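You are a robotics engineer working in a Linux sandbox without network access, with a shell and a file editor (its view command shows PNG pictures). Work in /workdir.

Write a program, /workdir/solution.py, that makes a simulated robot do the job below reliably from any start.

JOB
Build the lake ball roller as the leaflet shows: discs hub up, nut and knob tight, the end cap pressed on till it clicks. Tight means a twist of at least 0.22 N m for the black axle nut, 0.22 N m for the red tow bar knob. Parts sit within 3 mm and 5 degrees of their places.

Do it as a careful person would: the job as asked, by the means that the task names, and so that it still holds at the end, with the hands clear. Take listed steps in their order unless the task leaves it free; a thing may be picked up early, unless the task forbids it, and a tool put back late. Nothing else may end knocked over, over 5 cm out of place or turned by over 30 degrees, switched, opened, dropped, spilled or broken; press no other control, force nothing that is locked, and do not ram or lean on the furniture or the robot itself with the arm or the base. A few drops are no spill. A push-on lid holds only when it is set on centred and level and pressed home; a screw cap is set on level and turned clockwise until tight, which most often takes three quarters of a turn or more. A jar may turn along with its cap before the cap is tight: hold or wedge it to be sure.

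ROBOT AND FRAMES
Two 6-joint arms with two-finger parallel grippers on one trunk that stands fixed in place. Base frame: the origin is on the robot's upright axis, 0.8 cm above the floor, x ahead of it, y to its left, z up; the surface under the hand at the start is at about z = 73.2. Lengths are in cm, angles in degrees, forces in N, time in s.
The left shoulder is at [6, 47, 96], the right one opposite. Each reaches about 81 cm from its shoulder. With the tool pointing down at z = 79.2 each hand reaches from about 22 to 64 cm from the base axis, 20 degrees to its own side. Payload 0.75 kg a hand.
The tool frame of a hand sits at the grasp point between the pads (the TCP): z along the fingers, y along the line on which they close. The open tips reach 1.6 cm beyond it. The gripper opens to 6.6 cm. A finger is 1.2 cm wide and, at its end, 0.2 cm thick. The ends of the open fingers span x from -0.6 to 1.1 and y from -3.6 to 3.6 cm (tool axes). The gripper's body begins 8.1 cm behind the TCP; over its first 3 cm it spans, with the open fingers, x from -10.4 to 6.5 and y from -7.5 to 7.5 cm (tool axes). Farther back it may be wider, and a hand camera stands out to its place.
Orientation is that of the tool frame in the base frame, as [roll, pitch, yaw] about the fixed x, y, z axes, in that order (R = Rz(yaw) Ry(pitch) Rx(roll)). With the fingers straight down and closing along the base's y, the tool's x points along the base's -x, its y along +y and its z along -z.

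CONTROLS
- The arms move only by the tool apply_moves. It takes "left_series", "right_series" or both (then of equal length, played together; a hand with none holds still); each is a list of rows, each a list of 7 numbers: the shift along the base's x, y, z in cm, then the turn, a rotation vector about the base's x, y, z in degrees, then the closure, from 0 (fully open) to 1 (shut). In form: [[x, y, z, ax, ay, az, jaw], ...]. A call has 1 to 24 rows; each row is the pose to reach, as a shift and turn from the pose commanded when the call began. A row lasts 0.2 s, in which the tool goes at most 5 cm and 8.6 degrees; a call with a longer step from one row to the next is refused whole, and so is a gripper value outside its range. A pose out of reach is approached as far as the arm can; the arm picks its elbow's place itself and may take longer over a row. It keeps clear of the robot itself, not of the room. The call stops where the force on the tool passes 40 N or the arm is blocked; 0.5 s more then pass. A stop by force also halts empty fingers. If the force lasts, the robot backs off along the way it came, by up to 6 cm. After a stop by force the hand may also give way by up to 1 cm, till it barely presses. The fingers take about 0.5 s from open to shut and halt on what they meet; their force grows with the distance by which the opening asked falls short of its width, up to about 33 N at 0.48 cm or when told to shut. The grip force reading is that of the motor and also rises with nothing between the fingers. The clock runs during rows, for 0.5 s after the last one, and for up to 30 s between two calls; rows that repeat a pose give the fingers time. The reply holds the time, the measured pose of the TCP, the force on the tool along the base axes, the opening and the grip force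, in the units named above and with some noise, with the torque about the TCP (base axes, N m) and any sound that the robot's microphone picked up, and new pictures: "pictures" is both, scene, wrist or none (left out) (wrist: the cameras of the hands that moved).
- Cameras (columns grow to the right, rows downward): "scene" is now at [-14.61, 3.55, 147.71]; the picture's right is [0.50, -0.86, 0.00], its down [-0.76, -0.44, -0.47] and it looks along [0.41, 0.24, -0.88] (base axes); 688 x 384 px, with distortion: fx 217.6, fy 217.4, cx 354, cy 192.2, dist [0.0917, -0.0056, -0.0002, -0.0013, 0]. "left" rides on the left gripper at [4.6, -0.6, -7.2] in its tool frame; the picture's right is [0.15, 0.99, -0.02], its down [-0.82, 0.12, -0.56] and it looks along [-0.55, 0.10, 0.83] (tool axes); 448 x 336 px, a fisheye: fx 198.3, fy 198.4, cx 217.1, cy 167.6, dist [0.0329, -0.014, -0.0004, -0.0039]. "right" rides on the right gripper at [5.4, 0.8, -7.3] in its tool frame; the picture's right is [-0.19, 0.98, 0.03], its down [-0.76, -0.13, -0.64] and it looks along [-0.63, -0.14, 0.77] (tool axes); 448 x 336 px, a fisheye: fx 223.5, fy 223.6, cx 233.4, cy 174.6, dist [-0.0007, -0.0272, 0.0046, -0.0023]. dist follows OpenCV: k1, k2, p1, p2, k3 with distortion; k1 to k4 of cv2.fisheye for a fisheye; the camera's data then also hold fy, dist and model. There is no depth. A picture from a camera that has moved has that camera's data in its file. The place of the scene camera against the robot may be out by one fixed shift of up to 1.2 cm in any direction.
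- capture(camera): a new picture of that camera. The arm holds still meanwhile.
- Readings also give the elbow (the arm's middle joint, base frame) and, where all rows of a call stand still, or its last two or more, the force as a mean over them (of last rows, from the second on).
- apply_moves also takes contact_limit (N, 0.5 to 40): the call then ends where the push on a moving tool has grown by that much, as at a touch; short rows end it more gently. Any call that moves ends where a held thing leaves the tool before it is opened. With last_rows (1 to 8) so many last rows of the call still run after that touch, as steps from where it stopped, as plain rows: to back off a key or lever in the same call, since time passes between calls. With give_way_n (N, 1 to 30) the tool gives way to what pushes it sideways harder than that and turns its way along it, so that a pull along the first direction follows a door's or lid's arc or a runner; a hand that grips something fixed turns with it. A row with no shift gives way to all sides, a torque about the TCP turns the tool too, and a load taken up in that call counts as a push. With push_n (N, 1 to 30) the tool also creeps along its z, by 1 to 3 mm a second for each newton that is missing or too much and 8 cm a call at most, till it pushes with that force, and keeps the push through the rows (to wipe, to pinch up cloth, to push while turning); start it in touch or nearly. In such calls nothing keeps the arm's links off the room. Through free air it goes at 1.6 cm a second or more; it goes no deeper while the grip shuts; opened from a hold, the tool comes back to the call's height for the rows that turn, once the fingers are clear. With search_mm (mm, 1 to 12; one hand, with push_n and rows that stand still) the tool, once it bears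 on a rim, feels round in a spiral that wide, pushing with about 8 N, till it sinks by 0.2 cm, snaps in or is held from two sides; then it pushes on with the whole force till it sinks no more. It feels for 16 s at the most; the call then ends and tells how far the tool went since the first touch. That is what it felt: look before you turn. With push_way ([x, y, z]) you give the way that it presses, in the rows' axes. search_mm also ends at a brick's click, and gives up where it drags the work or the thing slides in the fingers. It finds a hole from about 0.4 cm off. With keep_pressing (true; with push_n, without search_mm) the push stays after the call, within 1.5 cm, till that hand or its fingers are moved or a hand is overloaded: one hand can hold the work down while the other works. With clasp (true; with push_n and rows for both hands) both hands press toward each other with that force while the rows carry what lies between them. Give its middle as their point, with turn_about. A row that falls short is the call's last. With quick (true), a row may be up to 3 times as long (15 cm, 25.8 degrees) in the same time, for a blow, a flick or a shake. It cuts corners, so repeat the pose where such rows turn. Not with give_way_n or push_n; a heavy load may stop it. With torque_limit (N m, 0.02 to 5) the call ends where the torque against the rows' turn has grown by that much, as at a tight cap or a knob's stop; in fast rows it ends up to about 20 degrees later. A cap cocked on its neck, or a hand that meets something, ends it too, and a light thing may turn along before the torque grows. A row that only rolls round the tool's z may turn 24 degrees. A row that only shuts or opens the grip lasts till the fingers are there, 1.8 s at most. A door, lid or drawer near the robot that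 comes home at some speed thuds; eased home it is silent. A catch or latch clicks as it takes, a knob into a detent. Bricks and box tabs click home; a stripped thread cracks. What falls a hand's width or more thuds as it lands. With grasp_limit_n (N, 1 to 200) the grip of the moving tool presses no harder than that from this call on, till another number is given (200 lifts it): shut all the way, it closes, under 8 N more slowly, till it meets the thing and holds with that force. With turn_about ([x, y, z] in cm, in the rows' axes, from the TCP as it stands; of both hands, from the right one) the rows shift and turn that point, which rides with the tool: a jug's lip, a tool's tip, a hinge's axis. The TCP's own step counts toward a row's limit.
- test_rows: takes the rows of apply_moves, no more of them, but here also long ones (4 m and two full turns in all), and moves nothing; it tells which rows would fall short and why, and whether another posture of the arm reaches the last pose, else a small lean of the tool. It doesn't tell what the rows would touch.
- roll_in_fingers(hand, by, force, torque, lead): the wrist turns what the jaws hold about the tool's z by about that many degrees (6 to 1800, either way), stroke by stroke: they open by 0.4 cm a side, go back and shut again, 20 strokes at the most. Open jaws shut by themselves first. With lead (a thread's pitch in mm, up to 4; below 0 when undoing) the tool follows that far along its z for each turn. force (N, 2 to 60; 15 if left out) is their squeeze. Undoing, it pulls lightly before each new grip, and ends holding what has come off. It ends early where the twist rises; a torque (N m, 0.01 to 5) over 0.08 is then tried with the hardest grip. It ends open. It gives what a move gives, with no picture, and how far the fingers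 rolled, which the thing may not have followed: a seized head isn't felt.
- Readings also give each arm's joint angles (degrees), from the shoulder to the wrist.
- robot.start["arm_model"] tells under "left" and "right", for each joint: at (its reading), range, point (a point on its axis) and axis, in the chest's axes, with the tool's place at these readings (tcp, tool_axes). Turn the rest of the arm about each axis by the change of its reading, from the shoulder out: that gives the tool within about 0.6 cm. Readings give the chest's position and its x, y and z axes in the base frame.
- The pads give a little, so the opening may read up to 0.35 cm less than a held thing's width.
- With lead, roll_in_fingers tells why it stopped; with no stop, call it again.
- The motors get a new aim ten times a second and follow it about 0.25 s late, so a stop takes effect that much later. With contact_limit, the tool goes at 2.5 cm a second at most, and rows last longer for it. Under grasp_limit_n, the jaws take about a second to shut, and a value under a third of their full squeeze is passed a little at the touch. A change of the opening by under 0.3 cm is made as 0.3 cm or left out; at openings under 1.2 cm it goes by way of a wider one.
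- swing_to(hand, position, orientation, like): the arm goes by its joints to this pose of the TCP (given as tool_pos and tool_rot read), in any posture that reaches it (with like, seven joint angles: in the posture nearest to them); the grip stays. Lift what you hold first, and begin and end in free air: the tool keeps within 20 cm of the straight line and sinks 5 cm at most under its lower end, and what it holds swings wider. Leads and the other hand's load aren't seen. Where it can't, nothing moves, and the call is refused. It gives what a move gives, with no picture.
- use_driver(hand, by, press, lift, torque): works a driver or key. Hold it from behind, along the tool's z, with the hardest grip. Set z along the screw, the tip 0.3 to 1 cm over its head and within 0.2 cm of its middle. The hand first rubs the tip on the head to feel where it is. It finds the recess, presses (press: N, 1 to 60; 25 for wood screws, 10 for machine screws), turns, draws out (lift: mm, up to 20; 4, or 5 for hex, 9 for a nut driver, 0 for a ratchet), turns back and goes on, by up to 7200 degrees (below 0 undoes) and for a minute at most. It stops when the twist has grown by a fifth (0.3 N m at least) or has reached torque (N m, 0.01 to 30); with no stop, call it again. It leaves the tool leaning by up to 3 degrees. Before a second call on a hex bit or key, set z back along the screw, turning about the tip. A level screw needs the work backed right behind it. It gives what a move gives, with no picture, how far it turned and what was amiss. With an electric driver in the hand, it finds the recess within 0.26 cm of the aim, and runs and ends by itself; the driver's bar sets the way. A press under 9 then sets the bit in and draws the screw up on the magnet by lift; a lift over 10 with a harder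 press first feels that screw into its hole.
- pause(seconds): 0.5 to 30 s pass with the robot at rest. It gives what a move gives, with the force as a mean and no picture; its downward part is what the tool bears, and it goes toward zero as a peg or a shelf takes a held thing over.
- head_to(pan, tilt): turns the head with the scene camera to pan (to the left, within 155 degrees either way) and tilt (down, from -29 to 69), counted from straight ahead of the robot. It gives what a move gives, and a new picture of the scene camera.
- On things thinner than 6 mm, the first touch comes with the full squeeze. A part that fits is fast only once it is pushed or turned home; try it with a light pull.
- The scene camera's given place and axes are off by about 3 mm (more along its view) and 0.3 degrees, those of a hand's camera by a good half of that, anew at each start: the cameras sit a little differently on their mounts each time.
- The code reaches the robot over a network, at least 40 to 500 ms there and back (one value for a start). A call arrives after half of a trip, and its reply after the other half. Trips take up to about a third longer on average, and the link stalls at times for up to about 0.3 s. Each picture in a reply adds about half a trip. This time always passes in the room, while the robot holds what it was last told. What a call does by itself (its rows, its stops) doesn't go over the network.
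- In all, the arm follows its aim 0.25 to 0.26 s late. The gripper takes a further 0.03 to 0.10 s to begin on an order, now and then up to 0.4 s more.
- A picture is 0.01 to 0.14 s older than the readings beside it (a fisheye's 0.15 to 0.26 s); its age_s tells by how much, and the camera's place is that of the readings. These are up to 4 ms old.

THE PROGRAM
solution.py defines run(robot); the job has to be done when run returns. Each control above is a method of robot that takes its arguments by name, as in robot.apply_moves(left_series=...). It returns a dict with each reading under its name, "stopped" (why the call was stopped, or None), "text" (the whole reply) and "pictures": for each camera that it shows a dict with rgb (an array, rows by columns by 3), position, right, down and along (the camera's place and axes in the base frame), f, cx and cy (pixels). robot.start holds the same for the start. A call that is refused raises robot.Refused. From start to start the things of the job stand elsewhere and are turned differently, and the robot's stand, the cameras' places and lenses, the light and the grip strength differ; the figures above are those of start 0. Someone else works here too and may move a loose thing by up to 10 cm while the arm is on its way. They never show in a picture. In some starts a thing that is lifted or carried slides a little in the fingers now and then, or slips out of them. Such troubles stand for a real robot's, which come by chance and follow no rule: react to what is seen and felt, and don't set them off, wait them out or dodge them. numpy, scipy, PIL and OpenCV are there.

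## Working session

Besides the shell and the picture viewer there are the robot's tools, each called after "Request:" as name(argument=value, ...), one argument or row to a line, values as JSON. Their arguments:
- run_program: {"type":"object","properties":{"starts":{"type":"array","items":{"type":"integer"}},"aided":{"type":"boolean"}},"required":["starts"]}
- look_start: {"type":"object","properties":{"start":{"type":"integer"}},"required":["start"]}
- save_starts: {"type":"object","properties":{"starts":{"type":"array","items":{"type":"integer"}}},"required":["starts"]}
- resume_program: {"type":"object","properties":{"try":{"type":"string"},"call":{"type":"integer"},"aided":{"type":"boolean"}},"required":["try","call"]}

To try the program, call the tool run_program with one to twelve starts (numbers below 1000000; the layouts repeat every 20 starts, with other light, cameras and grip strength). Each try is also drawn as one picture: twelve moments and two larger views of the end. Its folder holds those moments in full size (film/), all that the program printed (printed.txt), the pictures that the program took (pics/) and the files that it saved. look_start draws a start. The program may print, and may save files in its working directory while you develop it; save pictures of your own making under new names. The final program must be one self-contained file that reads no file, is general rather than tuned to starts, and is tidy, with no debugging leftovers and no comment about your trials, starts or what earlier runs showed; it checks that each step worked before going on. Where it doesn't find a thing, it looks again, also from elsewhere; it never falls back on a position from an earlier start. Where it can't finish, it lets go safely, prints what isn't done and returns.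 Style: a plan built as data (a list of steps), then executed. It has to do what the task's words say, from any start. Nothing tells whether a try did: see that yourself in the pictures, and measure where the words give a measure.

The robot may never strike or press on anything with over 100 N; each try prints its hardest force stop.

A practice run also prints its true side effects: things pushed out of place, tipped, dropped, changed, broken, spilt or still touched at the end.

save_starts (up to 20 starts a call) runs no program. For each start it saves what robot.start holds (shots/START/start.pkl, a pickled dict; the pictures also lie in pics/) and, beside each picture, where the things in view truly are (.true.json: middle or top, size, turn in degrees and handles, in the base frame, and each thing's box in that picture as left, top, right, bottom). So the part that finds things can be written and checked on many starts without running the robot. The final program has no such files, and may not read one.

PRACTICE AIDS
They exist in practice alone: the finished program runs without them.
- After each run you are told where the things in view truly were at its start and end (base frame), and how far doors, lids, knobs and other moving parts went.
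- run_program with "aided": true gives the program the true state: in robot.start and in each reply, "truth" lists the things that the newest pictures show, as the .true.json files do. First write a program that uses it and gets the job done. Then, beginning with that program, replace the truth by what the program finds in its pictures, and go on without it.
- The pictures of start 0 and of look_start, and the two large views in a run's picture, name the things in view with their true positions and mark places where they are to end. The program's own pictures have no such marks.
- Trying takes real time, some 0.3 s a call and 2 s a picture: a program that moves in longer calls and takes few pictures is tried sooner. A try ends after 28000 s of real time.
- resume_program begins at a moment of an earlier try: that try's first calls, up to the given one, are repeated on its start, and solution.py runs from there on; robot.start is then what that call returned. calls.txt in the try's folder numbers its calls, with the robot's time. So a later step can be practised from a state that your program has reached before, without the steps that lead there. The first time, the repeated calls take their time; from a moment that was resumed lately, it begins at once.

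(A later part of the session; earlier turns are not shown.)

```bash
cd /workdir && cat src/a_geometry.py src/b_vision.py
```

```text
from dataclasses import dataclass, field, replace
from itertools import product
from typing import Callable

import cv2
import numpy as np
from scipy.ndimage import map_coordinates
from scipy.sparse.csgraph import dijkstra
from scipy.spatial.transform import Rotation

# ---------------------------------------------------------------------------------------------
# Geometry (cm and degrees; a pose is a 4 x 4 matrix)
# ---------------------------------------------------------------------------------------------

UP = np.array([0.0, 0.0, 1.0])
DEG = np.pi / 180


def rot_y(angle):
    c, s = np.cos(angle * DEG), np.sin(angle * DEG)
    return np.array([[c, 0, s], [0, 1, 0], [-s, 0, c]])


def rot_z(angle):
    c, s = np.cos(angle * DEG), np.sin(angle * DEG)
    return np.array([[c, -s, 0], [s, c, 0], [0, 0, 1]])


def rot(vector):
    return cv2.Rodrigues(np.asarray(vector, float) * DEG)[0]


def rot_vector(matrix):
    return Rotation.from_matrix(matrix).as_rotvec(degrees=True)


def pose_of(position, axes=np.eye(3)):
    pose = np.eye(4)
    pose[:3, :3], pose[:3, 3] = axes, position
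    return pose


def shifted(pose, shift):
    return pose_of(pose[:3, 3] + shift, pose[:3, :3])


def turned(pose, vector, about):
    turn = rot(vector)
    return pose_of(about - turn @ about, turn) @ pose


def carry(pose, points):
    return np.asarray(points, float) @ pose[:3, :3].T + pose[:3, 3]


def unit(vectors):
    return vectors / (np.linalg.norm(vectors, axis=-1, keepdims=True) + 1e-12)


def wrap(angle, period=360):
    return (angle + period / 2) % period - period / 2


def heading(vector):
    return np.arctan2(vector[1], vector[0]) / DEG


def gap(a, b):
    """Distance in plan view."""
    return float(np.hypot(a[0] - b[0], a[1] - b[1]))


def leaning(azimuth, lean):
    """Tool axes with the fingers leaning from straight down toward an azimuth, camera on top."""
    return rot_z(azimuth) @ rot_y(180 - lean) @ rot_z(180)


def ring(radius, z, count=36):
    angles = np.arange(count) * 2 * np.pi / count
    return np.c_[radius * np.cos(angles), radius * np.sin(angles), np.full(count, float(z))]


def block(length, width, *heights):
    return np.array([[x * length / 2, y * width / 2, z] for z in heights for x in (-1, 1) for y in (-1, 1)])


class Arm:
    """Kinematics of one arm, as its motors read it and as the cameras show it to be."""

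    UPPER, FORE, TOOL, KINK = 30.594, 30.0, 20.0, 11.2
    LOW = np.array([-170, -95, 26, -168, 14, -170])
    HIGH = np.array([170, 69, 165, 168, 122, 170])
    # Spread of the unknown errors: joint offsets, sag per N m, tool shift and turn, base shift and turn.
    SPREAD = np.r_[[1.2] * 6, 0.4, 0.5, 1.0, 1.0, [0.35] * 3, 1.5, 1.5, 3.0, [0.5] * 3, [0.3] * 3]

    def __init__(self, name, shoulder):
        self.name, self.shoulder = name, np.asarray(shoulder, float)
        self.sense = -np.sign(self.shoulder[1])
        self.error = np.zeros(len(self.SPREAD))

    def chain(self, q):
        """Elbow, wrist, tool pose and joint axes at the joint angles q."""
        base = rot_z(self.sense * q[0])
        fore = base @ rot_y(q[1] + q[2])
        roll = fore @ rot_z(self.sense * q[3])
        tool = roll @ rot_y(q[4]) @ rot_z(self.sense * q[5])
        elbow = self.shoulder + base @ rot_y(q[1] + self.KINK)[:, 2] * self.UPPER
        wrist = elbow + fore[:, 2] * self.FORE
        axes = np.array([self.sense * UP, base[:, 1], base[:, 1], self.sense * fore[:, 2], roll[:, 1],
                         self.sense * tool[:, 2]])
        return elbow, wrist, pose_of(wrist + tool[:, 2] * self.TOOL, tool), axes

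    def read_pose(self, q):
        return self.chain(q)[2]

    def read_joints(self, pose):
        """Joint angles that read as this pose; the arm is stretched where it is out of reach."""
        way = pose[:3, 3] - pose[:3, 2] * self.TOOL - self.shoulder
        bend = np.arccos(np.clip((way @ way - self.UPPER ** 2 - self.FORE ** 2) / (2 * self.UPPER * self.FORE), -1, 1))
        upper = np.arctan2(np.hypot(*way[:2]), way[2]) \
            - np.arctan2(self.FORE * np.sin(bend), self.UPPER + self.FORE * np.cos(bend))
        m = (rot_z(heading(way)) @ rot_y((upper + bend) / DEG)).T @ pose[:3, :3]
        return np.array([self.sense * heading(way), upper / DEG - self.KINK, bend / DEG + self.KINK,
                         self.sense * heading(m[:, 2]), np.arccos(np.clip(m[2, 2], -1, 1)) / DEG,
                         self.sense * heading([-m[2, 0], m[2, 1]])])

    def levers(self, q):
        """Jacobian of the tool (cm and degrees a degree) and the weight's torque on each joint (N m)."""
        elbow, wrist, tool, axes = self.chain(q)
        joints = np.array([self.shoulder, self.shoulder, elbow, wrist, wrist, wrist])
        masses = np.array([(self.shoulder + elbow) / 2, (elbow + wrist) / 2, wrist + tool[:3, :3] @ [-0.8, 0, 7]])
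        borne = np.array([[.8, .8, .9], [.8, .8, .9], [0, .8, .9], [0, 0, .9], [0, 0, .9], [0, 0, .9]])
        arms = borne @ masses - borne.sum(1)[:, None] * joints
        torque = 0.0981 * (arms[:, 0] * axes[:, 1] - arms[:, 1] * axes[:, 0])
        return np.vstack([np.cross(axes, tool[:3, 3] - joints).T * DEG, axes.T]), torque

    def true_pose(self, q, torque=None):
        e = self.error
        torque = self.levers(q)[1] if torque is None else torque
        tool = self.read_pose(q + e[:6] + np.r_[0, e[6:10], 0] * torque) @ pose_of(e[10:13], rot(e[13:16]))
        turn = rot(e[19:])
        return pose_of(self.shoulder + e[16:19] - turn @ self.shoulder, turn) @ tool

    def sensitivity(self, q):
        """How the true pose shifts and turns with each of the errors."""
        jacobian, torque = self.levers(q)
        tool, none, eye = self.read_pose(q), np.zeros((3, 3)), np.eye(3)
        swing = np.cross(eye, tool[:3, 3] - self.shoulder).T * DEG
        return np.hstack([jacobian, (jacobian * torque)[:, 1:5],
                          np.block([[tool[:3, :3], none, eye, swing], [none, tool[:3, :3], none, eye]])])

    def joints(self, pose, spare=0.0):
        """Joint readings at which the tool truly has this pose, or None where it cannot."""
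        aim = pose
        for _ in range(3):
            q = self.read_joints(aim)
            if q[2] < self.KINK + 1:
                return None
            aim = aim @ np.linalg.inv(self.true_pose(q)) @ pose
        q = self.read_joints(aim)
        return q if np.all((q > self.LOW + spare) & (q < self.HIGH - spare)) else None


# ---------------------------------------------------------------------------------------------
# Vision: outlines of known shapes are fitted to the pictures
# ---------------------------------------------------------------------------------------------

@dataclass(frozen=True, eq=False)
class Kind:
    """A kind of thing as it stands or lies, with the middle of its foot at the origin."""
    name: str
    colour: str
    count: int
    radius: float
    height: float
    body: np.ndarray            # corners of the convex piece that shows in its colour
    face: tuple = ()            # contours that show from close above
    span: float = 0.0           # width at which the fingers take it
    grip: float = 0.0           # height of the fingertips on it
    period: float = 0.0         # turn that brings it onto itself, where it is not round
    rest: float = 0.0           # height of the stand that it starts on
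    pivot: float = 1.2          # height at which it is held to be tipped
    tilt: float = 0.0           # how far it has fallen over, toward its x
    rises_to: 'Kind' = None     # how it is after it has been tipped back once
    ends_alike: bool = True

    @property
    def middle(self):
        return (self.body.min(0) + self.body.max(0)) / 2


def drum(radius, *heights):
    return np.vstack([ring(radius, z) for z in heights])


def washer(outer, inner, z):
    return ring(outer, z, 48), ring(inner, z, 32)


def star(z):
    """Six rounded lobes, one of them along y."""
    lobes = 1.42 + 0.33 * np.sin(np.arange(72) * np.pi / 12) ** 2
    return ring(1, z, 72) * np.c_[lobes, lobes, np.ones(72)]


ROD_SPAN = 9.3
DISC = dict(radius=5.5, height=1.7, body=drum(5.5, 0.05, 0.4), face=washer(1.6, 0.65, 1.7), span=3.2, grip=0.6)
STAR = dict(radius=1.75, height=2.1, body=np.vstack([star(0.9), star(1.9)]), span=3.25, grip=0.7, period=60,
            pivot=1.4, ends_alike=False)
BAR_FACE = (*(ring(0.45, 0.8, 24) + [x, 0, 0] for x in (-ROD_SPAN / 2, ROD_SPAN / 2)),
            np.vstack([np.linspace(a, b, 12)[1:-1] for a, b in block(15.2, 4, 0.8)[[[0, 1], [1, 3], [3, 2], [2, 0]]]]))

ORANGE = Kind('orange disc', 'warm', 2, **DISC)
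GREEN = Kind('green disc', 'green', 3, **DISC)
BUSH = Kind('white bush', 'white', 2, 1.4, 1.2, drum(1.4, 1.2), washer(1.4, 0.63, 1.2), 2.8, 0.2)
SPACER = Kind('black spacer', 'black', 4, 1.2, 2.6, drum(1.17, 0, 2.6), washer(1.2, 0.68, 2.6), 2.4, 0.7)
BOBBIN = Kind('yellow bobbin', 'yellow', 1, 1.7, 2.4, drum(1.7, 0, 2.4), washer(1.7, 0.65, 2.4), 3.4, 0.2)
SLEEVE = Kind('grey sleeve', 'grey', 2, 1.0, 9.55, drum(0.97, 0.1, 9.45), washer(1.0, 0.68, 9.55), 2.0, 6.0,
              rest=1.0, pivot=4.78)
BAR = Kind('side bar', 'white', 1, 7.9, 0.8, block(15.2, 4, 0.8), BAR_FACE, 4.0, 0.05, period=180, rest=1.5)
NUT = Kind('black axle nut', 'black', 1, face=(star(2.0), ring(0.35, 2.1, 20)), **STAR)
KNOB = Kind('red tow bar knob', 'warm', 1, face=(star(2.0),), **STAR)
CAP = Kind('blue end cap', 'blue', 1, 0.8, 1.5, drum(0.8, 0, 1.3), (ring(0.8, 1.2), ring(0.5, 1.5, 24)), 1.6, 0.3,
           pivot=1.0, ends_alike=False)
CLAMP = Kind('clamp', 'blue', 2, 2.2, 1.6, block(3.7, 2.7, 0, 1.43), period=180)
PARTS = (ORANGE, GREEN, BUSH, SPACER, BOBBIN, SLEEVE, BAR, NUT, KNOB, CAP)
KINDS = (*PARTS, CLAMP)


def fallen(kind, tilts, hidden=()):
    """The ways in which a part may lie after a fall; then its hidden corners show too."""
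    ways, lobed = {0: kind}, bool(kind.period)
    for tilt in tilts:
        body = (np.vstack([kind.body, *hidden]) - kind.pivot * UP) @ (rot_y(tilt) @ rot_z(90)).T
        pivot = -body[:, 2].min() - 0.2 * lobed * (tilt == 90)
        ways[tilt] = replace(kind, body=body + pivot * UP, face=(), radius=np.hypot(*body[:, :2].T).max(),
                             height=body[:, 2].max() + pivot, span=kind.span + 0.3 * lobed, grip=max(pivot - 0.55, 0.2),
                             period=kind.period if tilt == 180 else 180, rest=0, pivot=pivot, tilt=tilt,
                             rises_to=ways[max(tilt - 90, 0)], ends_alike=kind.ends_alike or tilt == 180)
    return list(ways.values())[1:]


FALLEN = (*fallen(SPACER, [90]), *fallen(BOBBIN, [90]), *fallen(SLEEVE, [90]), *fallen(BUSH, [90], [ring(1.4, 0)]),
          *fallen(NUT, [50, 90, 180], [ring(0.85, 0)]), *fallen(KNOB, [50, 90, 180], [ring(0.85, 0)]),
          *fallen(CAP, [90, 180], [ring(0.5, 1.5)]))


@dataclass
class Sighting:
    kind: Kind
    pose: np.ndarray
    scale: float                # apparent size over the known one
    support: float              # share of the outline that lies on an edge
    pixel: np.ndarray
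    rim: np.ndarray = None      # its outline in the picture
    quality: float = 0.0


class View:
    """One picture: its lens, its place and its colours."""

    def __init__(self, picture, arm=None, q=None):
        self.rgb = np.asarray(picture['rgb'])
        self.size = np.array(self.rgb.shape[1::-1])
        self.focal = np.array([picture['f'], picture['fy']])
        self.centre = np.array([picture['cx'], picture['cy']])
        self.dist, self.fisheye = np.array(picture['dist'], float), picture['model'] == 'fisheye'
        axes = np.array([picture['right'], picture['down'], picture['along']], float).T
        self.given = self.pose = pose_of(picture['position'], Rotation.from_matrix(axes).as_matrix())
        self.arm, self.q = arm, q
        self.sightings, self.colours = [], {}
        self.image = self.wood = self.wood_rgb = None
        if arm:
            self.mount = np.linalg.inv(arm.read_pose(q)) @ self.given
            self.torque, self.sensitivity = arm.levers(q)[1], arm.sensitivity(q)
            self.pose = arm.true_pose(q) @ self.mount

    @property
    def eye(self):
        return self.pose[:3, 3]

    @property
    def tool(self):
        return self.pose @ np.linalg.inv(self.mount)

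    def project(self, points):
        c, k = (np.asarray(points, float) - self.eye) @ self.pose[:3, :3], self.dist
        if self.fisheye:
            r = np.hypot(c[..., :1], c[..., 1:2]) + 1e-12
            t = np.minimum(np.arctan2(r, c[..., 2:]), 1.5)
            flat = c[..., :2] / r * t * np.polyval([*k[3::-1], 1], t * t)
        else:
            n = c[..., :2] / np.maximum(c[..., 2:], 1e-3)
            r2 = np.minimum((n * n).sum(-1, keepdims=True), 5)
            flat = n * (1 + r2 * (k[0] + r2 * (k[1] + r2 * k[4])) + 2 * n @ k[3:1:-1, None]) + r2 * k[3:1:-1]
        return flat * self.focal + self.centre

    def rays(self, pixels):
        pixels = np.asarray(pixels, float)
        flat = (pixels.reshape(-1, 2) - self.centre) / self.focal
        if self.fisheye:
            r = np.linalg.norm(flat, axis=1, keepdims=True)
            t = np.minimum(r, 1.5)
            for _ in range(8):
                t = np.minimum(r / np.polyval([*self.dist[3::-1], 1], t * t), 1.5)
            ways = np.c_[unit(flat) * np.sin(t), np.cos(t)]
        else:
            flat = cv2.undistortPointsIter(flat[:, None], np.eye(3), self.dist, None, None, (3, 40, 1e-8))
            ways = unit(np.c_[flat[:, 0], np.ones(len(flat))])
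        return (ways @ self.pose[:3, :3].T).reshape(*pixels.shape[:-1], 3)

    def on_level(self, pixels, z):
        ways = self.rays(pixels)
        return self.eye + ways * ((z - self.eye[2]) / np.minimum(ways[..., 2:], -1e-3))

    def inside(self, pixels, border=2):
        return np.all((pixels >= border) & (pixels <= self.size - 1 - border), axis=-1)

    def sample(self, image, pixels):
        at = [pixels[..., 1], pixels[..., 0]]
        if image.ndim == 2:
            return map_coordinates(image.astype('f4'), at, order=1, mode='nearest')
        return np.stack([map_coordinates(image[..., i], at, order=1, mode='nearest') for i in range(3)], -1)

    def sort_colours(self, table):
        """Sorts the pixels by colour, measured against that of the table's wood."""
        self.image = cv2.GaussianBlur(self.rgb.astype('f4'), (0, 0), 0.6)
        logs = np.log(cv2.GaussianBlur(self.rgb.astype('f4'), (0, 0), 0.8) + 12)
        tone = np.dstack([logs[..., 0] - logs[..., 1], logs[..., 2] - logs[..., 1], logs @ np.float32([.3, .6, .1])])
        spots = self.project(np.stack(np.meshgrid(np.arange(24, 70.), np.arange(-35, 70.), [table]), -1).reshape(-1, 3))
        tones = self.sample(tone, spots[self.inside(spots)])
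        tones = tones[(tones[:, 0] - tones[:, 1] > 0.15) & (abs(tones[:, 0] - 0.2) < 0.3) & (tones[:, 2] > 4.2)]
        wood = np.median(tones, 0) if len(tones) > 20 else np.array([0.2, -0.3, 5.0])
        red, blue, light = np.moveaxis(tone, 2, 0)
< truncated lines 335-336 >
...       paler = (bluer - redder) / (wood[0] - wood[1])
        self.wood = (abs(redder) < 0.14) & (abs(bluer) < 0.25) & (lighter > -0.9) & (paler < 0.45)
        share = self.wood.astype('f4')
        lighter = lighter - cv2.blur(share * lighter.astype('f4'), (61, 61)) / (cv2.blur(share, (61, 61)) + 0.05)
        self.wood &= lighter > -0.5
        self.wood_rgb = np.median(self.image[self.wood], 0) if self.wood.any() else np.full(3, 128.0)
        neutral = (blue - red < 0.3) & (red > -0.28)
        self.colours = {
            'green': [(red < -0.3) & (blue < 0.0) & (lighter > -1.2)],
            'blue': [(blue - red > level) & (blue > -0.15) & (lighter > -1.1) & (lighter < 0) for level in (0.15, 0.35)],
            'warm': [(redder > level) & (lighter > -1.1) for level in (0.14, 0.3)],
            'yellow': [(bluer < level) & (redder < 0.12) & (red > -0.2) & (lighter > -0.6) for level in (-0.12, -0.3, -0.6)],
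            'black': [(lighter < level) & (red > -0.3) & (redder < 0.25) for level in (-0.35, -0.55, -0.85)],
            'white': [(paler > 0.5) & neutral & (lighter > level) for level in (-0.15, 0.12)],
            'grey': [(paler > level) & neutral & (lighter < 0.2) & (lighter > -1.0) for level in (0.35, 0.6)],
        }

    def outline(self, corners, step=2.5):
        """Points around the silhouette of a convex body, with their outward normals in the picture."""
        ways = corners - self.eye
        along = unit(ways.mean(0))
        across = unit(np.cross(along, self.pose[:3, 1]))
        flat = ways @ np.c_[across, np.cross(along, across)] / np.maximum(ways @ along, 0.1)[:, None]
        hull = corners[cv2.convexHull(flat.astype('f4') * 1000, returnPoints=False)[:, 0]]
        hull = np.vstack([hull, hull[:1]])
        run = np.r_[0, np.cumsum(np.linalg.norm(np.diff(self.project(hull), axis=0), axis=1))]
        count = int(np.clip(run[-1] / step, 20, 90))
        marks = (np.arange(count) + 0.5) * run[-1] / count
        points, before, after = (np.stack([np.interp((marks + d) % run[-1], run, hull[:, i]) for i in range(3)], 1)
                                 for d in (0, -0.7, 0.7))
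        normals = unit(self.project(after) - self.project(before))[:, ::-1] * [1, -1]
        outward = ((self.project(points) - self.project(corners.mean(0))) * normals).sum()
        return points, normals * np.sign(outward)

    def edges(self, pixels, normals, reach, colour=None):
        """Nearest strong edge along each normal: its offset and strength. Given a colour, only steps out of it."""
        steps = np.arange(-reach - 1, reach + 1.01, 0.25)
        lines = pixels[:, None] + steps[:, None] * normals[:, None]
        values = self.sample(self.image, lines)
        jumps = np.linalg.norm(values[:, 6:] - values[:, :-6], axis=2)
        if colour is not None:
            unlike = np.linalg.norm(values - colour, axis=2)
            jumps = np.where(unlike[:, 6:] > unlike[:, :-6], jumps, 0)
        steps, rows = steps[3:-3], np.arange(len(pixels))
        peaks = np.pad((jumps[:, 1:-1] >= jumps[:, 2:]) & (jumps[:, 1:-1] > jumps[:, :-2]), ((0, 0), (1, 1)))
        best = np.clip((jumps * peaks * np.exp(-0.5 * (steps / reach) ** 2)).argmax(1), 1, len(steps) - 2)
        low, top, high = (jumps[rows, best + i] for i in (-1, 0, 1))
        offsets = steps[best] + 0.25 * np.clip((low - high) / (2 * (low - 2 * top + high) - 1e-9), -1, 1)
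        return offsets, top * peaks[rows, best] * self.inside(pixels)

    def fit(self, kind, pose, colour, reaches=(3, 2, 1.5)):
        """Shifts, turns and scales a thing until its outline lies on the picture's edges."""
        pose, scale = pose.copy(), 1.0
        for reach in reaches:
            middle = carry(pose, kind.middle)
            points, normals = self.outline(middle + scale * (carry(pose, kind.body) - middle))
            pixels = self.project(points)
            offsets, strength = self.edges(pixels, normals, reach, colour)
            arms = points - middle
            moves = [np.eye(3)[0], np.eye(3)[1], arms, np.cross(UP, arms) * bool(kind.period)]
            slopes = np.stack([((self.project(points + 1e-3 * m) - pixels) * normals).sum(1) * 1e3 for m in moves], 1)
            change = robust_fit(slopes, offsets, strength > 7, np.array([0.1, 0.1, 5, 3]))
            pose = pose_of(pose[:3, 3] + [*change[:2], 0], rot_z(change[3] / DEG) @ pose[:3, :3])
            scale *= 1 + change[2]
        tolerance = 0.6 + 0.02 * np.ptp(pixels, axis=0).min()
        sharp = strength > max(7, 0.12 * np.linalg.norm(self.wood_rgb - colour))
        support = np.mean(sharp & (abs(slopes @ change - offsets) < tolerance))
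        return Sighting(kind, pose, scale, support, self.project(carry(pose, kind.middle)))

    def seek_face(self, face, starts, reach):
        """Of the poses within reach of these, that at which a face's contours lie best on edges."""
        slopes = [cv2.Sobel(np.sqrt(self.image), cv2.CV_32F, *order) for order in ((1, 0), (0, 1))]
        tensor = np.dstack([(slopes[i] * slopes[j]).sum(2) for i, j in ((0, 0), (0, 1), (1, 1))])
        best = -1, starts[0]
        for start in starts:
            points, pixels, normals = self.trace(face, start)
            middle = points.mean(0)
            per_cm = np.stack([self.project(middle + 0.5 * way) - self.project(middle - 0.5 * way) for way in start[:3, :2].T])
            count = int(reach * np.linalg.norm(per_cm, axis=1).max() / 1.3)
            shifts = np.mgrid[-count:count + 1, -count:count + 1].reshape(2, -1).T * reach / max(count, 1)
            shifts = shifts[np.hypot(*shifts.T) <= reach]
            at = np.clip(np.rint(pixels + (shifts @ per_cm)[:, None]).astype(int), 0, self.size - 1)
            local = tensor[at[..., 1], at[..., 0]]
            across = np.einsum('spk,pk->sp', local, np.c_[normals[:, 0] ** 2, 2 * normals.prod(1), normals[:, 1] ** 2])
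            score = (np.tanh(np.sqrt(abs(across)) / 5) * (2 * across / (local[..., 0] + local[..., 2] + 0.3) - 1)).mean(1)
            if score.max() > best[0]:
                best = score.max(), shifted(start, start[:3, :2] @ shifts[score.argmax()])
        return best[1]

    def trace(self, face, pose):
        """Points of closed contours, their pixels and their normals in the picture."""
        points = carry(pose, np.vstack(face))
        along = np.vstack([np.roll(contour, -1, 0) - np.roll(contour, 1, 0) for contour in face]) @ pose[:3, :3].T
        pixels = self.project(points)
        return points, pixels, unit(self.project(points + 0.01 * along) - pixels)[:, ::-1] * [1, -1]

    def fit_face(self, face, pose, rise=0.0, turn=0.0, pitch=0.0):
        """Fits contours to the edges; they may rise, turn and pitch by about so much. Gives the pose and its support."""
        moved = np.zeros(5)
        stiffness = np.r_[0.1, 0.1, 2 / (np.array([rise, pitch * DEG, turn * DEG]) ** 2 + 1e-9)]
        for reach in (3, 2, 1.5, 1.5):
            points, pixels, normals = self.trace(face, pose)
            offsets, strength = self.edges(pixels, normals, reach)
            moves = [*pose[:3, :3].T, *np.cross(pose[:3, 1:3].T[:, None], points - pose[:3, 3])]
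            slopes = np.stack([((self.project(points + 1e-3 * m) - pixels) * normals).sum(1) * 1e3 for m in moves], 1)
            change = robust_fit(slopes, offsets + slopes @ moved, strength > 4, stiffness) - moved
            moved += change
            pose = pose @ pose_of(change[:3], rot([0, *change[3:] / DEG]))
        return pose, np.mean((strength > 4) & (abs(slopes @ change - offsets) < 0.9))

    def seek_tip(self, guess, reach):
        """Middle of a rod's end near this point: an even disc that stands out from what is round it. None if there is none."""
        shifts = np.mgrid[-reach:reach:0.02, -reach:reach:0.02, :1].reshape(3, -1).T
        middles = guess + shifts[np.linalg.norm(shifts, axis=1) <= reach]
        disc, around = (np.sqrt(self.sample(self.image, self.project(middles[:, None] + points)))
                        for points in (np.vstack([ring(0.1, 0, 8), ring(0.23, 0, 24)]), ring(0.37, 0)))
        shade = disc.mean(1, keepdims=True)
        uneven, contrast = (np.linalg.norm(values - shade, axis=2) for values in (disc, around))
        score = np.tanh(contrast / (0.6 + 4 * uneven.mean(1, keepdims=True))).mean(1)
        note('tip', middles[score.argmax()] - guess, score.max())
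        return middles[score.argmax()] if score.max() > 0.5 else None

    def inspect(self, kind, pose, reach):
        """Exact pose of a part that stands near this one, from its top face; None if it is not there."""
        if kind.tilt:
            sighting = self.confirm(kind, pose, 4.0)
            return sighting and sighting.pose
        turns = {60: range(-20, 31, 10), 180: range(-24, 25, 3)}.get(kind.period, (0,))
        pose = self.seek_face(kind.face, [pose @ pose_of(0, rot_z(turn)) for turn in turns], reach)
        pose, support = self.fit_face(kind.face, pose, 0.1, 10 * bool(kind.period))
        note('inspect', kind.name, pose[:3, 3], support)
        return pose if support > 0.58 else None

    def shows(self, kind, pose):
        """Whether a part's upper rim shows near this pose, with the part's colour inside it."""
        rim = kind.body[kind.body[:, 2] == kind.body[:, 2].max()]
        pose, support = self.fit_face([rim], self.seek_face([rim], [pose], 0.5), 0.05)
        within, around = (carry(pose, rim * [size, size, 1]) for size in (0.8, 2.2))
        near = self.project(within[(within - pose[:3, 3]) @ ((self.eye - pose[:3, 3]) * (1 - UP)) > 0])
        bright = self.image.max(2)
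        dark = bright < 0.72 * np.median(self.sample(bright, self.project(around)))
        share = max(self.sample(mask, near).mean() for mask in ([dark] if kind.colour == 'black' else self.colours[kind.colour]))
        note('shows', kind.name, support, float(share))
        return share > 0.5 and (support > 0.65 or kind.radius < 5)

    def confirm(self, kind, pose, reach=3.0):
        """Fits a thing from a first guess; None unless shape, size and colour agree and it stands on wood."""
        rim = self.project(self.outline(carry(pose, kind.body))[0])
        if self.inside(rim).mean() < 0.6:
            return None
        within = inward(rim)
        owned = self.sample(self.colours[kind.colour][0], within) > 0.5
        if owned.mean() < 0.3:
            return None
        colour = np.median(self.sample(self.image, within[owned]), 0)
        turns = (0, 20, 40) if kind.period == 60 else (0,)
        if 0 < kind.tilt < 180 and kind.radius < 3:
            turns = range(0, 180 if kind.ends_alike else 360, 30)
        starts = [turned(pose, turn * UP, carry(pose, kind.middle)) for turn in turns]
        sighting = max((self.fit(kind, start, colour, (reach, reach, 2, 1.5)) for start in starts), key=lambda s: s.support)
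        points, normals = self.outline(carry(sighting.pose, kind.body))
        rim = self.project(points)
        span = np.sqrt(cv2.contourArea(rim.astype('f4')))
        if sighting.support < 0.6 or abs(np.log(sighting.scale)) > 0.07 + 1.2 / span:
            return None
        around = rim + normals * (2.5 + 0.04 * span)
        shares = np.array([[self.sample(mask, at).mean() for at in (inward(rim), around)] for mask in self.colours[kind.colour]])
        wood = self.sample(self.wood, around).mean()
        sighting.rim = rim.astype('f4')
        sighting.quality = sighting.support + np.mean(shares @ [0.5, -1]) + 0.5 * wood - 2 * abs(np.log(sighting.scale)) - 1
        stands_out = np.any((shares[:, 0] > 0.6) & (shares[:, 1] < 0.3))
        return sighting if stands_out and wood > 0.4 and sighting.quality > 0 else None

    def blobs(self, colour, least=6):
        for mask in self.colours[colour]:
            count, labels, stats, _ = cv2.connectedComponentsWithStats(mask.astype('u1'), connectivity=4)
            for label, (left, top, width, height, area) in enumerate(stats):
                if label and area >= least:
                    yield np.argwhere(labels[top:top + height, left:left + width] == label)[:, ::-1] + [left, top]

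    def guess(self, blob, body, level):
        """Pose of an upright body whose foot is at this level and which fills the blob, and its size in pixels."""
        middle = body.mean(0)
        foot = self.on_level(blob.mean(0), level + middle[2]) - middle
        if not (15 < foot[0] < 85 and -55 < foot[1] < 95) or gap(foot, self.eye) > 1.7 * (self.eye[2] - level):
            return None
        yaw = 90
        if np.ptp(body[:, 0]) > 2 * np.ptp(body[:, 1]):
            spots = self.on_level(blob[::1 + len(blob) // 300], level + middle[2])
            yaw = heading(np.linalg.eigh(np.cov(spots[:, :2].T))[1][:, 1])
        pose = pose_of(foot, rot_z(yaw))
        shape = cv2.moments(self.project(self.outline(carry(pose, body))[0]).astype('f4'))
        if not 0.3 * shape['m00'] < len(blob) < 2 * shape['m00']:
            return None
        centre = np.array([shape['m10'], shape['m01']]) / shape['m00']
        return shifted(pose, foot + middle - self.on_level(centre, level + middle[2])), np.sqrt(shape['m00'])

    def find(self, kinds, table, expected=()):
        """Things of these kinds that are on the table; expected ones are (kind, pose)."""
        found = list(filter(None, (self.confirm(kind, pose, 2.5) for kind, pose in expected)))
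        clues = [(kind, kind.colour, kind.body) for kind in kinds]
        clues += [(SLEEVE, 'black', SLEEVE.face[1])] * (SLEEVE in kinds)
        blobs = {colour: list(self.blobs(colour)) for colour in {clue[1] for clue in clues}}
        for kind, colour, body in clues:
            for pose, span in filter(None, (self.guess(blob, body, table + kind.rest) for blob in blobs[colour])):
                if not any(s.kind is kind and gap(s.pose[:, 3], pose[:, 3]) < 0.5 * kind.radius and s.quality > 0.5 for s in found):
                    found += filter(None, [self.confirm(kind, pose, max(2.0, 0.12 * span))])
        kept = []
        for sighting in sorted(found, key=lambda s: -s.quality - 0.1 * np.log(cv2.contourArea(s.rim))):
            if not any(overlap(sighting, other) for other in kept):
                kept.append(sighting)
        return kept


def overlap(a, b):
    shared = cv2.intersectConvexConvex(cv2.convexHull(a.rim), cv2.convexHull(b.rim))[0]
    return shared > 0.45 * min(cv2.contourArea(a.rim), cv2.contourArea(b.rim))


def inward(rim):
    return np.vstack([rim + (rim.mean(0) - rim) * share for share in (0.2, 0.35)])


def robust_fit(slopes, values, usable, stiffness, spread=0.5):
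    """Least squares that gives little weight to outliers."""
    weights = usable * 1.0
    for share in (3, 2, 1, 1):
        weighted = slopes.T * weights
        result = np.linalg.solve(weighted @ slopes + np.diag(stiffness), weighted @ values)
        weights = usable / (1 + ((slopes @ result - values) / (spread * share)) ** 2)
    return result
```

```bash
cd /workdir && cat src/c_map.py src/d_plan.py
```

```text
# ---------------------------------------------------------------------------------------------
# The map: where things stand, adjusted together with the errors of the arms and cameras
# ---------------------------------------------------------------------------------------------

@dataclass(eq=False)
class Thing:
    kind: Kind
    place: np.ndarray           # x and y of its foot
    yaw: float
    rest: float                 # height of its foot over the table
    there: bool = True
    credit: float = 0.0         # summed quality of its sightings
    misses: int = 0
    nearest: float = 1e3        # distance of the closest sighting
    missed: list = field(default_factory=list)      # azimuths from which it was not got hold of


CLAMP_SPAN = 23.3


class Map:
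    SCENE_SPREAD = np.array([0.7, 0.7, 0.7, 0.3, 0.3, 0.3])
    VIEW_SPREAD = np.array([0.07, 0.07, 0.07, 0.15, 0.15, 0.15])
    TABLE = 74.0

    def __init__(self, arms):
        self.arms, self.views, self.things = arms, [], []
        self.table, self.scene_error = self.TABLE, np.zeros(6)

    def pose(self, thing):
        return pose_of([*thing.place, self.table + thing.rest], rot_z(thing.yaw))

    def middle(self, thing):
        return carry(self.pose(thing), thing.kind.middle)

    def place_view(self, view):
        if view.arm:
            view.pose = view.arm.true_pose(view.q, view.torque) @ view.mount
        else:
            view.pose = pose_of(view.given[:3, 3] + self.scene_error[:3], rot(self.scene_error[3:]) @ view.given[:3, :3])

    def present(self, kind):
        """The things of a kind that are believed to be on the table, fallen or not, the surest first."""
        things = [t for t in self.things if t.there and t.kind.name == kind.name]
        return sorted(things, key=lambda t: t.misses - t.credit)

    def move(self, thing, pose):
        """Notes that a thing is known to stand elsewhere now."""
        thing.there = False
        self.things.append(Thing(thing.kind, pose[:2, 3], heading(pose[:, 0]), thing.rest, credit=3, nearest=16))

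    def add(self, view, kinds, work):
        """Takes a picture into the map, but for what is seen within the blocks of the work."""
        self.place_view(view)
        view.sort_colours(self.table)
        settled = sum(v.arm is view.arm and len(v.sightings) > 3 for v in self.views) >= 3
        self.views.append(view)
        if view.arm and not settled:
            self.anchor(view)
        expected = [(t.kind, self.pose(t)) for t in self.things if t.there and self.faces(view, t)]
        sightings = [s for s in view.find(kinds, self.table, expected) if not self.on_frame(s.kind, s.pose[:2, 3])]
        if work:
            sightings = [s for s in sightings if distances(np.linspace(carry(s.pose, s.kind.middle), view.eye, 60), work).min() > 0]
        shown = self.match(view, sightings, 1.2 if settled else 2.0, True)
        for thing, sighting in shown.items():
            thing.credit, thing.misses = thing.credit + sighting.quality, 0
            distance = np.linalg.norm(self.middle(thing) - view.eye)
            if distance < 1.2 * thing.nearest:
                thing.kind, thing.yaw, thing.nearest = sighting.kind, heading(sighting.pose[:, 0]), distance
        self.adjust()
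        for thing in self.things:
            if thing.there and thing not in shown and self.faces(view, thing) and self.shows_bare(view, thing):
                thing.misses += 1
                thing.there = thing.misses < min(2, thing.credit)
            thing.there = thing.there and not self.on_frame(thing.kind, thing.place) and not self.doubles(thing)
        return shown

    def doubles(self, thing):
        """Whether a surer thing stands in the same place."""
        return any(t.there and t.credit > thing.credit and gap(t.place, thing.place) < 1.3 for t in self.things)

    def anchor(self, view):
        """Ties a picture from a barely known arm to the things that cannot be mistaken."""
        for kinds, gate in (((ORANGE, GREEN, KNOB, BOBBIN, BAR), 6.0), (KINDS, 2.5)):
            self.match(view, view.find(kinds, self.table), gate, False)
            self.adjust()

    def match(self, view, sightings, gate, extend):
        shown = {}
        for sighting in sorted(sightings, key=lambda s: -s.quality):
            known = [t for t in self.present(sighting.kind) if t not in shown]
            thing = min(known, key=lambda t: gap(t.place, sighting.pose[:, 3]), default=None)
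            if thing is None or gap(thing.place, sighting.pose[:, 3]) > gate:
                if not extend:
                    continue
                thing = Thing(sighting.kind, sighting.pose[:2, 3].copy(), heading(sighting.pose[:, 0]), sighting.kind.rest)
                self.things.append(thing)
            shown[thing] = sighting
        view.sightings = [[thing, sighting.pixel, 1.0] for thing, sighting in shown.items()]
        return shown

    def shows_bare(self, view, thing):
        """Whether the picture shows plain wood where the thing should be."""
        middle = self.middle(thing)
        pixels = view.project(middle + 0.6 * (carry(self.pose(thing), thing.kind.body) - middle))
        return view.inside(pixels).all() and view.sample(view.wood, pixels).mean() > 0.85

    def faces(self, view, thing):
        middle = self.middle(thing)
        return gap(middle, view.eye) < 1.5 * (view.eye[2] - self.table) and view.inside(view.project(middle))

    def frame(self):
        """Pose of the clamped frame, x pointing from the tow bar to the axle; None until it is found."""
        clamps = self.present(CLAMP)
        pairs = [(a, b) for a in clamps for b in clamps if a.place[1] > b.place[1] and abs(gap(a.place, b.place) - CLAMP_SPAN) < 1.2]
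        if not pairs:
            return None
        a, b = max(pairs, key=lambda pair: min(t.credit for t in pair))
        return pose_of([*(a.place + b.place) / 2, self.table], rot_z(heading(a.place - b.place)))

    def on_frame(self, kind, place):
        frame = self.frame()
        if frame is None or kind is CLAMP:
            return False
        along, across = (place - frame[:2, 3]) @ frame[:2, :2]
        return abs(along) < CLAMP_SPAN / 2 + 2 and abs(across) < 1.8

    def adjust(self, rounds=3):
        """Bundle adjustment of the arms' errors, the scene camera, the table's height and the things' places."""
        size = len(Arm.SPREAD)
        first = {arm: i * size for i, arm in enumerate(self.arms)}
        scene = len(self.arms) * size
        table = scene + 6
        column = {thing: table + 1 + 2 * i for i, thing in enumerate(self.things)}
        stiffness = np.r_[np.tile(Arm.SPREAD, len(self.arms)), self.SCENE_SPREAD, 1.0, [50.0] * (2 * len(column))] ** -2.0
        for _ in range(rounds):
            state = np.r_[(*(arm.error for arm in self.arms), self.scene_error, self.table - self.TABLE, [0] * (2 * len(column)))]
            normal, pull = np.diag(stiffness), -stiffness * state
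            for view in self.views:
                if not view.sightings:
                    continue
                points = np.array([self.middle(thing) for thing, _, _ in view.sightings])
                pixels = view.project(points)
                miss = (np.array([pixel for _, pixel, _ in view.sightings]) - pixels).ravel()
                slopes = np.stack([view.project(points + 1e-3 * way) - pixels for way in np.eye(3)], 2) * 1e3
                arms = points - (view.tool[:3, 3] if view.arm else view.eye)
                by_pose = np.concatenate([-slopes, np.cross(slopes, arms[:, None]) * DEG], 2).reshape(-1, 6)
                rows = np.zeros((len(miss), len(state)))
                if view.arm:
                    rows[:, first[view.arm]:first[view.arm] + size] = by_pose @ view.sensitivity
                else:
                    rows[:, scene:table] = by_pose
                rows[:, table] = slopes[:, :, 2].ravel()
                for i, (thing, _, _) in enumerate(view.sightings):
                    rows[2 * i:2 * i + 2, column[thing]:column[thing] + 2] = slopes[i, :, :2]
                blur = 0.3 ** 2 + (0.04 * np.linalg.norm(slopes, axis=(1, 2))) ** 2
                noise = np.repeat(blur / [weight for _, _, weight in view.sightings], 2)
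                trust = np.linalg.inv(np.diag(noise) + by_pose * self.VIEW_SPREAD ** 2 @ by_pose.T)
                normal += rows.T @ trust @ rows
                pull += rows.T @ trust @ miss
                view.last = rows, trust, miss, noise, blur
            change = np.linalg.solve(normal, pull)
            for arm in self.arms:
                arm.error += change[first[arm]:first[arm] + size]
            self.scene_error += change[scene:table]
            self.table += change[table]
            for thing, at in column.items():
                thing.place = thing.place + change[at:at + 2]
            for view in self.views:
                self.place_view(view)
                if view.sightings:
                    rows, trust, miss, noise, blur = view.last
                    left = (noise * (trust @ (miss - rows @ change))).reshape(-1, 2)
                    for entry, error in zip(view.sightings, (left ** 2).sum(1) / blur):
                        entry[2] = 1 / (1 + error / 5)


# ---------------------------------------------------------------------------------------------
# Keeping clear: the hand and arm as points, the room as upright blocks
# ---------------------------------------------------------------------------------------------

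def lattice(xs, ys, zs, step=1.6):
    axes = [np.linspace(a, b, 1 + int(np.ceil((b - a) / step))) for a, b in (xs, ys, zs)]
    points = np.stack(np.meshgrid(*axes), -1).reshape(-1, 3)
    return points[np.any((points == points.min(0)) | (points == points.max(0)), axis=1)]


EFFORT = np.array([0.9, 0.9, 0.65, 0.35, 0.4, 0.25])     # cm that a degree of each joint moves the hand
FINGER_TIP = np.array([-0.1, 0, 1.6])
HAND_BODY = np.vstack([lattice((-3.3, 3.6), (-7.7, 7.7), (-10.2, -7.7)),       # rail
                       lattice((-11.5, -3.3), (-2.6, 2.6), (-14, -9.6)),       # bracket
                       lattice((3.6, 7.2), (-2.8, 2.8), (-10.5, -7.2))])       # camera


def hand_points(width):
    """The hand's surface in its tool frame, fingers first."""
    sections = [(z, *(np.interp(-z, [-1.6, 4.8, 7.7], v) for v in ([-0.1, -2.7, -3.3], [1, 3.2, 3.6], [0.2, 2.8, 3.2])))
                for z in (1.6, 0.6, -0.5, -1.8, -3.2, -4.8, -6.3)]
    fingers = [(x, side * (width / 2 + y), z) for z, back, front, thick in sections for side in (-1, 1)
               for x in (back, (back + front) / 2, front) for y in (0, thick)]
    return np.vstack([fingers, HAND_BODY])


def post(place, radius, top, yaw=0.0, length=0.0, width=0.0):
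    """An upright block with rounded corners."""
    return [place[0], place[1], np.cos(yaw * DEG), np.sin(yaw * DEG), length / 2, width / 2, radius, top]


def distances(points, posts):
    """Distance of each point from each block."""
    x, y, cos, sin, length, width, radius, top = np.asarray(posts).T
    dx, dy = points[:, :1] - x, points[:, 1:2] - y
    along, across = abs(dx * cos + dy * sin) - length, abs(dy * cos - dx * sin) - width
    flat = np.where((along > 0) & (across > 0), np.hypot(along, across), np.maximum(along, across)) - radius
    above = points[:, 2:] - top
    return np.where((flat > 0) & (above > 0), np.hypot(flat, above), np.maximum(flat, above))


class Space:
    """The room as one arm finds it, with its fingers at some width and perhaps a load in them."""

    LINKS = np.r_[[4.5] * 8, 3.8, [2.6] * 4, 3.5, 4.3, 4.3, [3.7] * 6]      # radii from the upper arm to the hand

    def __init__(self, arm, posts, table, width, load=()):
        self.arm, self.posts, self.table = arm, np.array(posts), table
        self.points = np.vstack([hand_points(width), np.reshape(load, (-1, 3))])
        self.may_touch = np.r_[:24, len(self.points) - len(load):len(self.points)]

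    def rooms(self, q, reaching=False):
        """Room left to the table and to each block. When reaching, the fingertips may be at the table and the hand near it."""
        tool = self.arm.true_pose(q)
        elbow, wrist = self.arm.chain(q + self.arm.error[:6])[:2]
        links = np.vstack([np.linspace((self.arm.shoulder + elbow) / 2, elbow, 6), np.linspace(elbow, wrist, 12),
                           carry(tool, np.outer([-19, -17, -15, -13], UP))])
        points = carry(tool, self.points)
        heights = points[:, 2] - self.table
        if reaching:
            heights = np.delete(heights, self.may_touch) * 3
        return np.r_[heights.min(), np.minimum(distances(points, self.posts).min(0), (distances(links, self.posts).T - self.LINKS).min(1))]

    def clearance(self, q, reaching=False):
        return self.rooms(q, reaching).min()

    def passable(self, a, b, least):
        share, length = 0.0, effort(a, b) + 1e-6
        while share < 1:
            q = a + (b - a) * share
            rooms = self.rooms(q)
            if np.any(rooms < least(q)):
                return False
            share += max(0.7 * rooms.min(), 0.6) / length
        return True

    def escape(self, q):
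        """Postures that lead from that of q toward more room."""
        def tightness(posture):
            return np.exp(-self.rooms(posture)).sum()

        steps = np.vstack([np.eye(6), -np.eye(6)]) / EFFORT
        for _ in range(16):
            better = min((p for p in q + steps if np.all((p > Arm.LOW - 3) & (p < Arm.HIGH + 1))), key=tightness, default=q)
            if not 0.04 < tightness(better) < tightness(q):
                return
            yield (q := better)

    def detours(self, q):
        """Postures with the wrist drawn up and in from that of q."""
        wrist, tool = self.arm.chain(q)[1:3]
        out = wrist - self.arm.shoulder
        reach = np.hypot(*out[:2])
        for height in {max(wrist[2], z) for z in (wrist[2] + 6, wrist[2] + 14, 122, 130, 138)}:
            for radius in {reach, max(reach - 7, 22), max(reach - 15, 22), 26}:
                yield self.arm.read_joints(shifted(tool, [*out[:2] * (radius / reach - 1), height - wrist[2]]))

    def route(self, start, goal):
        """Corners of a short way between two postures that keeps clear; None if there is none."""
        ends = [(q, self.rooms(q) - 0.2) for q in (start, goal)]
        nodes, chance = [start, goal, *self.detours(start), *self.detours(goal)], np.random.default_rng(0)
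        for freer in filter(None, (list(self.escape(q)) for q, rooms in ends if rooms.min() < 1)):
            nodes += [*freer, *self.detours(freer[-1])]
        for margin, growth, extra in ((2.5, 0.08, 0), (2.0, 0.05, 80), (1.2, 0.02, 160)):
            def least(q):
                return np.minimum(*(rooms + growth * effort(q, end) for end, rooms in ends)).clip(max=margin)

            spread = chance.uniform(2, 22, (extra, 1)) / EFFORT
            nodes += list(np.resize([start, goal], (extra, 6)) + spread * chance.normal(0, 0.5, (extra, 6)))
            usable = nodes[:2] + [q for q in nodes[2:] if np.all((q > Arm.LOW) & (q < Arm.HIGH)) and np.all(self.rooms(q) >= least(q))]
            way = self.shortest(np.array(usable), least)
            if way:
                return way
        return None

    def shortest(self, nodes, least):
        """The cheapest chain of clear, straight moves from the first posture to the second."""
        cost, clear = np.linalg.norm((nodes[:, None] - nodes) * EFFORT, axis=2) + 4, set()
        while True:
            length, before = dijkstra(cost, indices=0, return_predecessors=True)
            if np.isinf(length[1]):
                return None
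            way = [1]
            while way[0]:
                way.insert(0, before[way[0]])
            moves = list(zip(way, way[1:]))
            for a, b in moves[-1:] + moves[:-1]:
                if (a, b) not in clear and not self.passable(nodes[a], nodes[b], least):
                    cost[a, b] = cost[b, a] = np.inf
                    break
                clear.add((a, b))
            else:
                return list(nodes[way])


def effort(a, b):
    """About how far the hand's points go from one posture to another."""
    return float(np.linalg.norm((a - b) * EFFORT))
```

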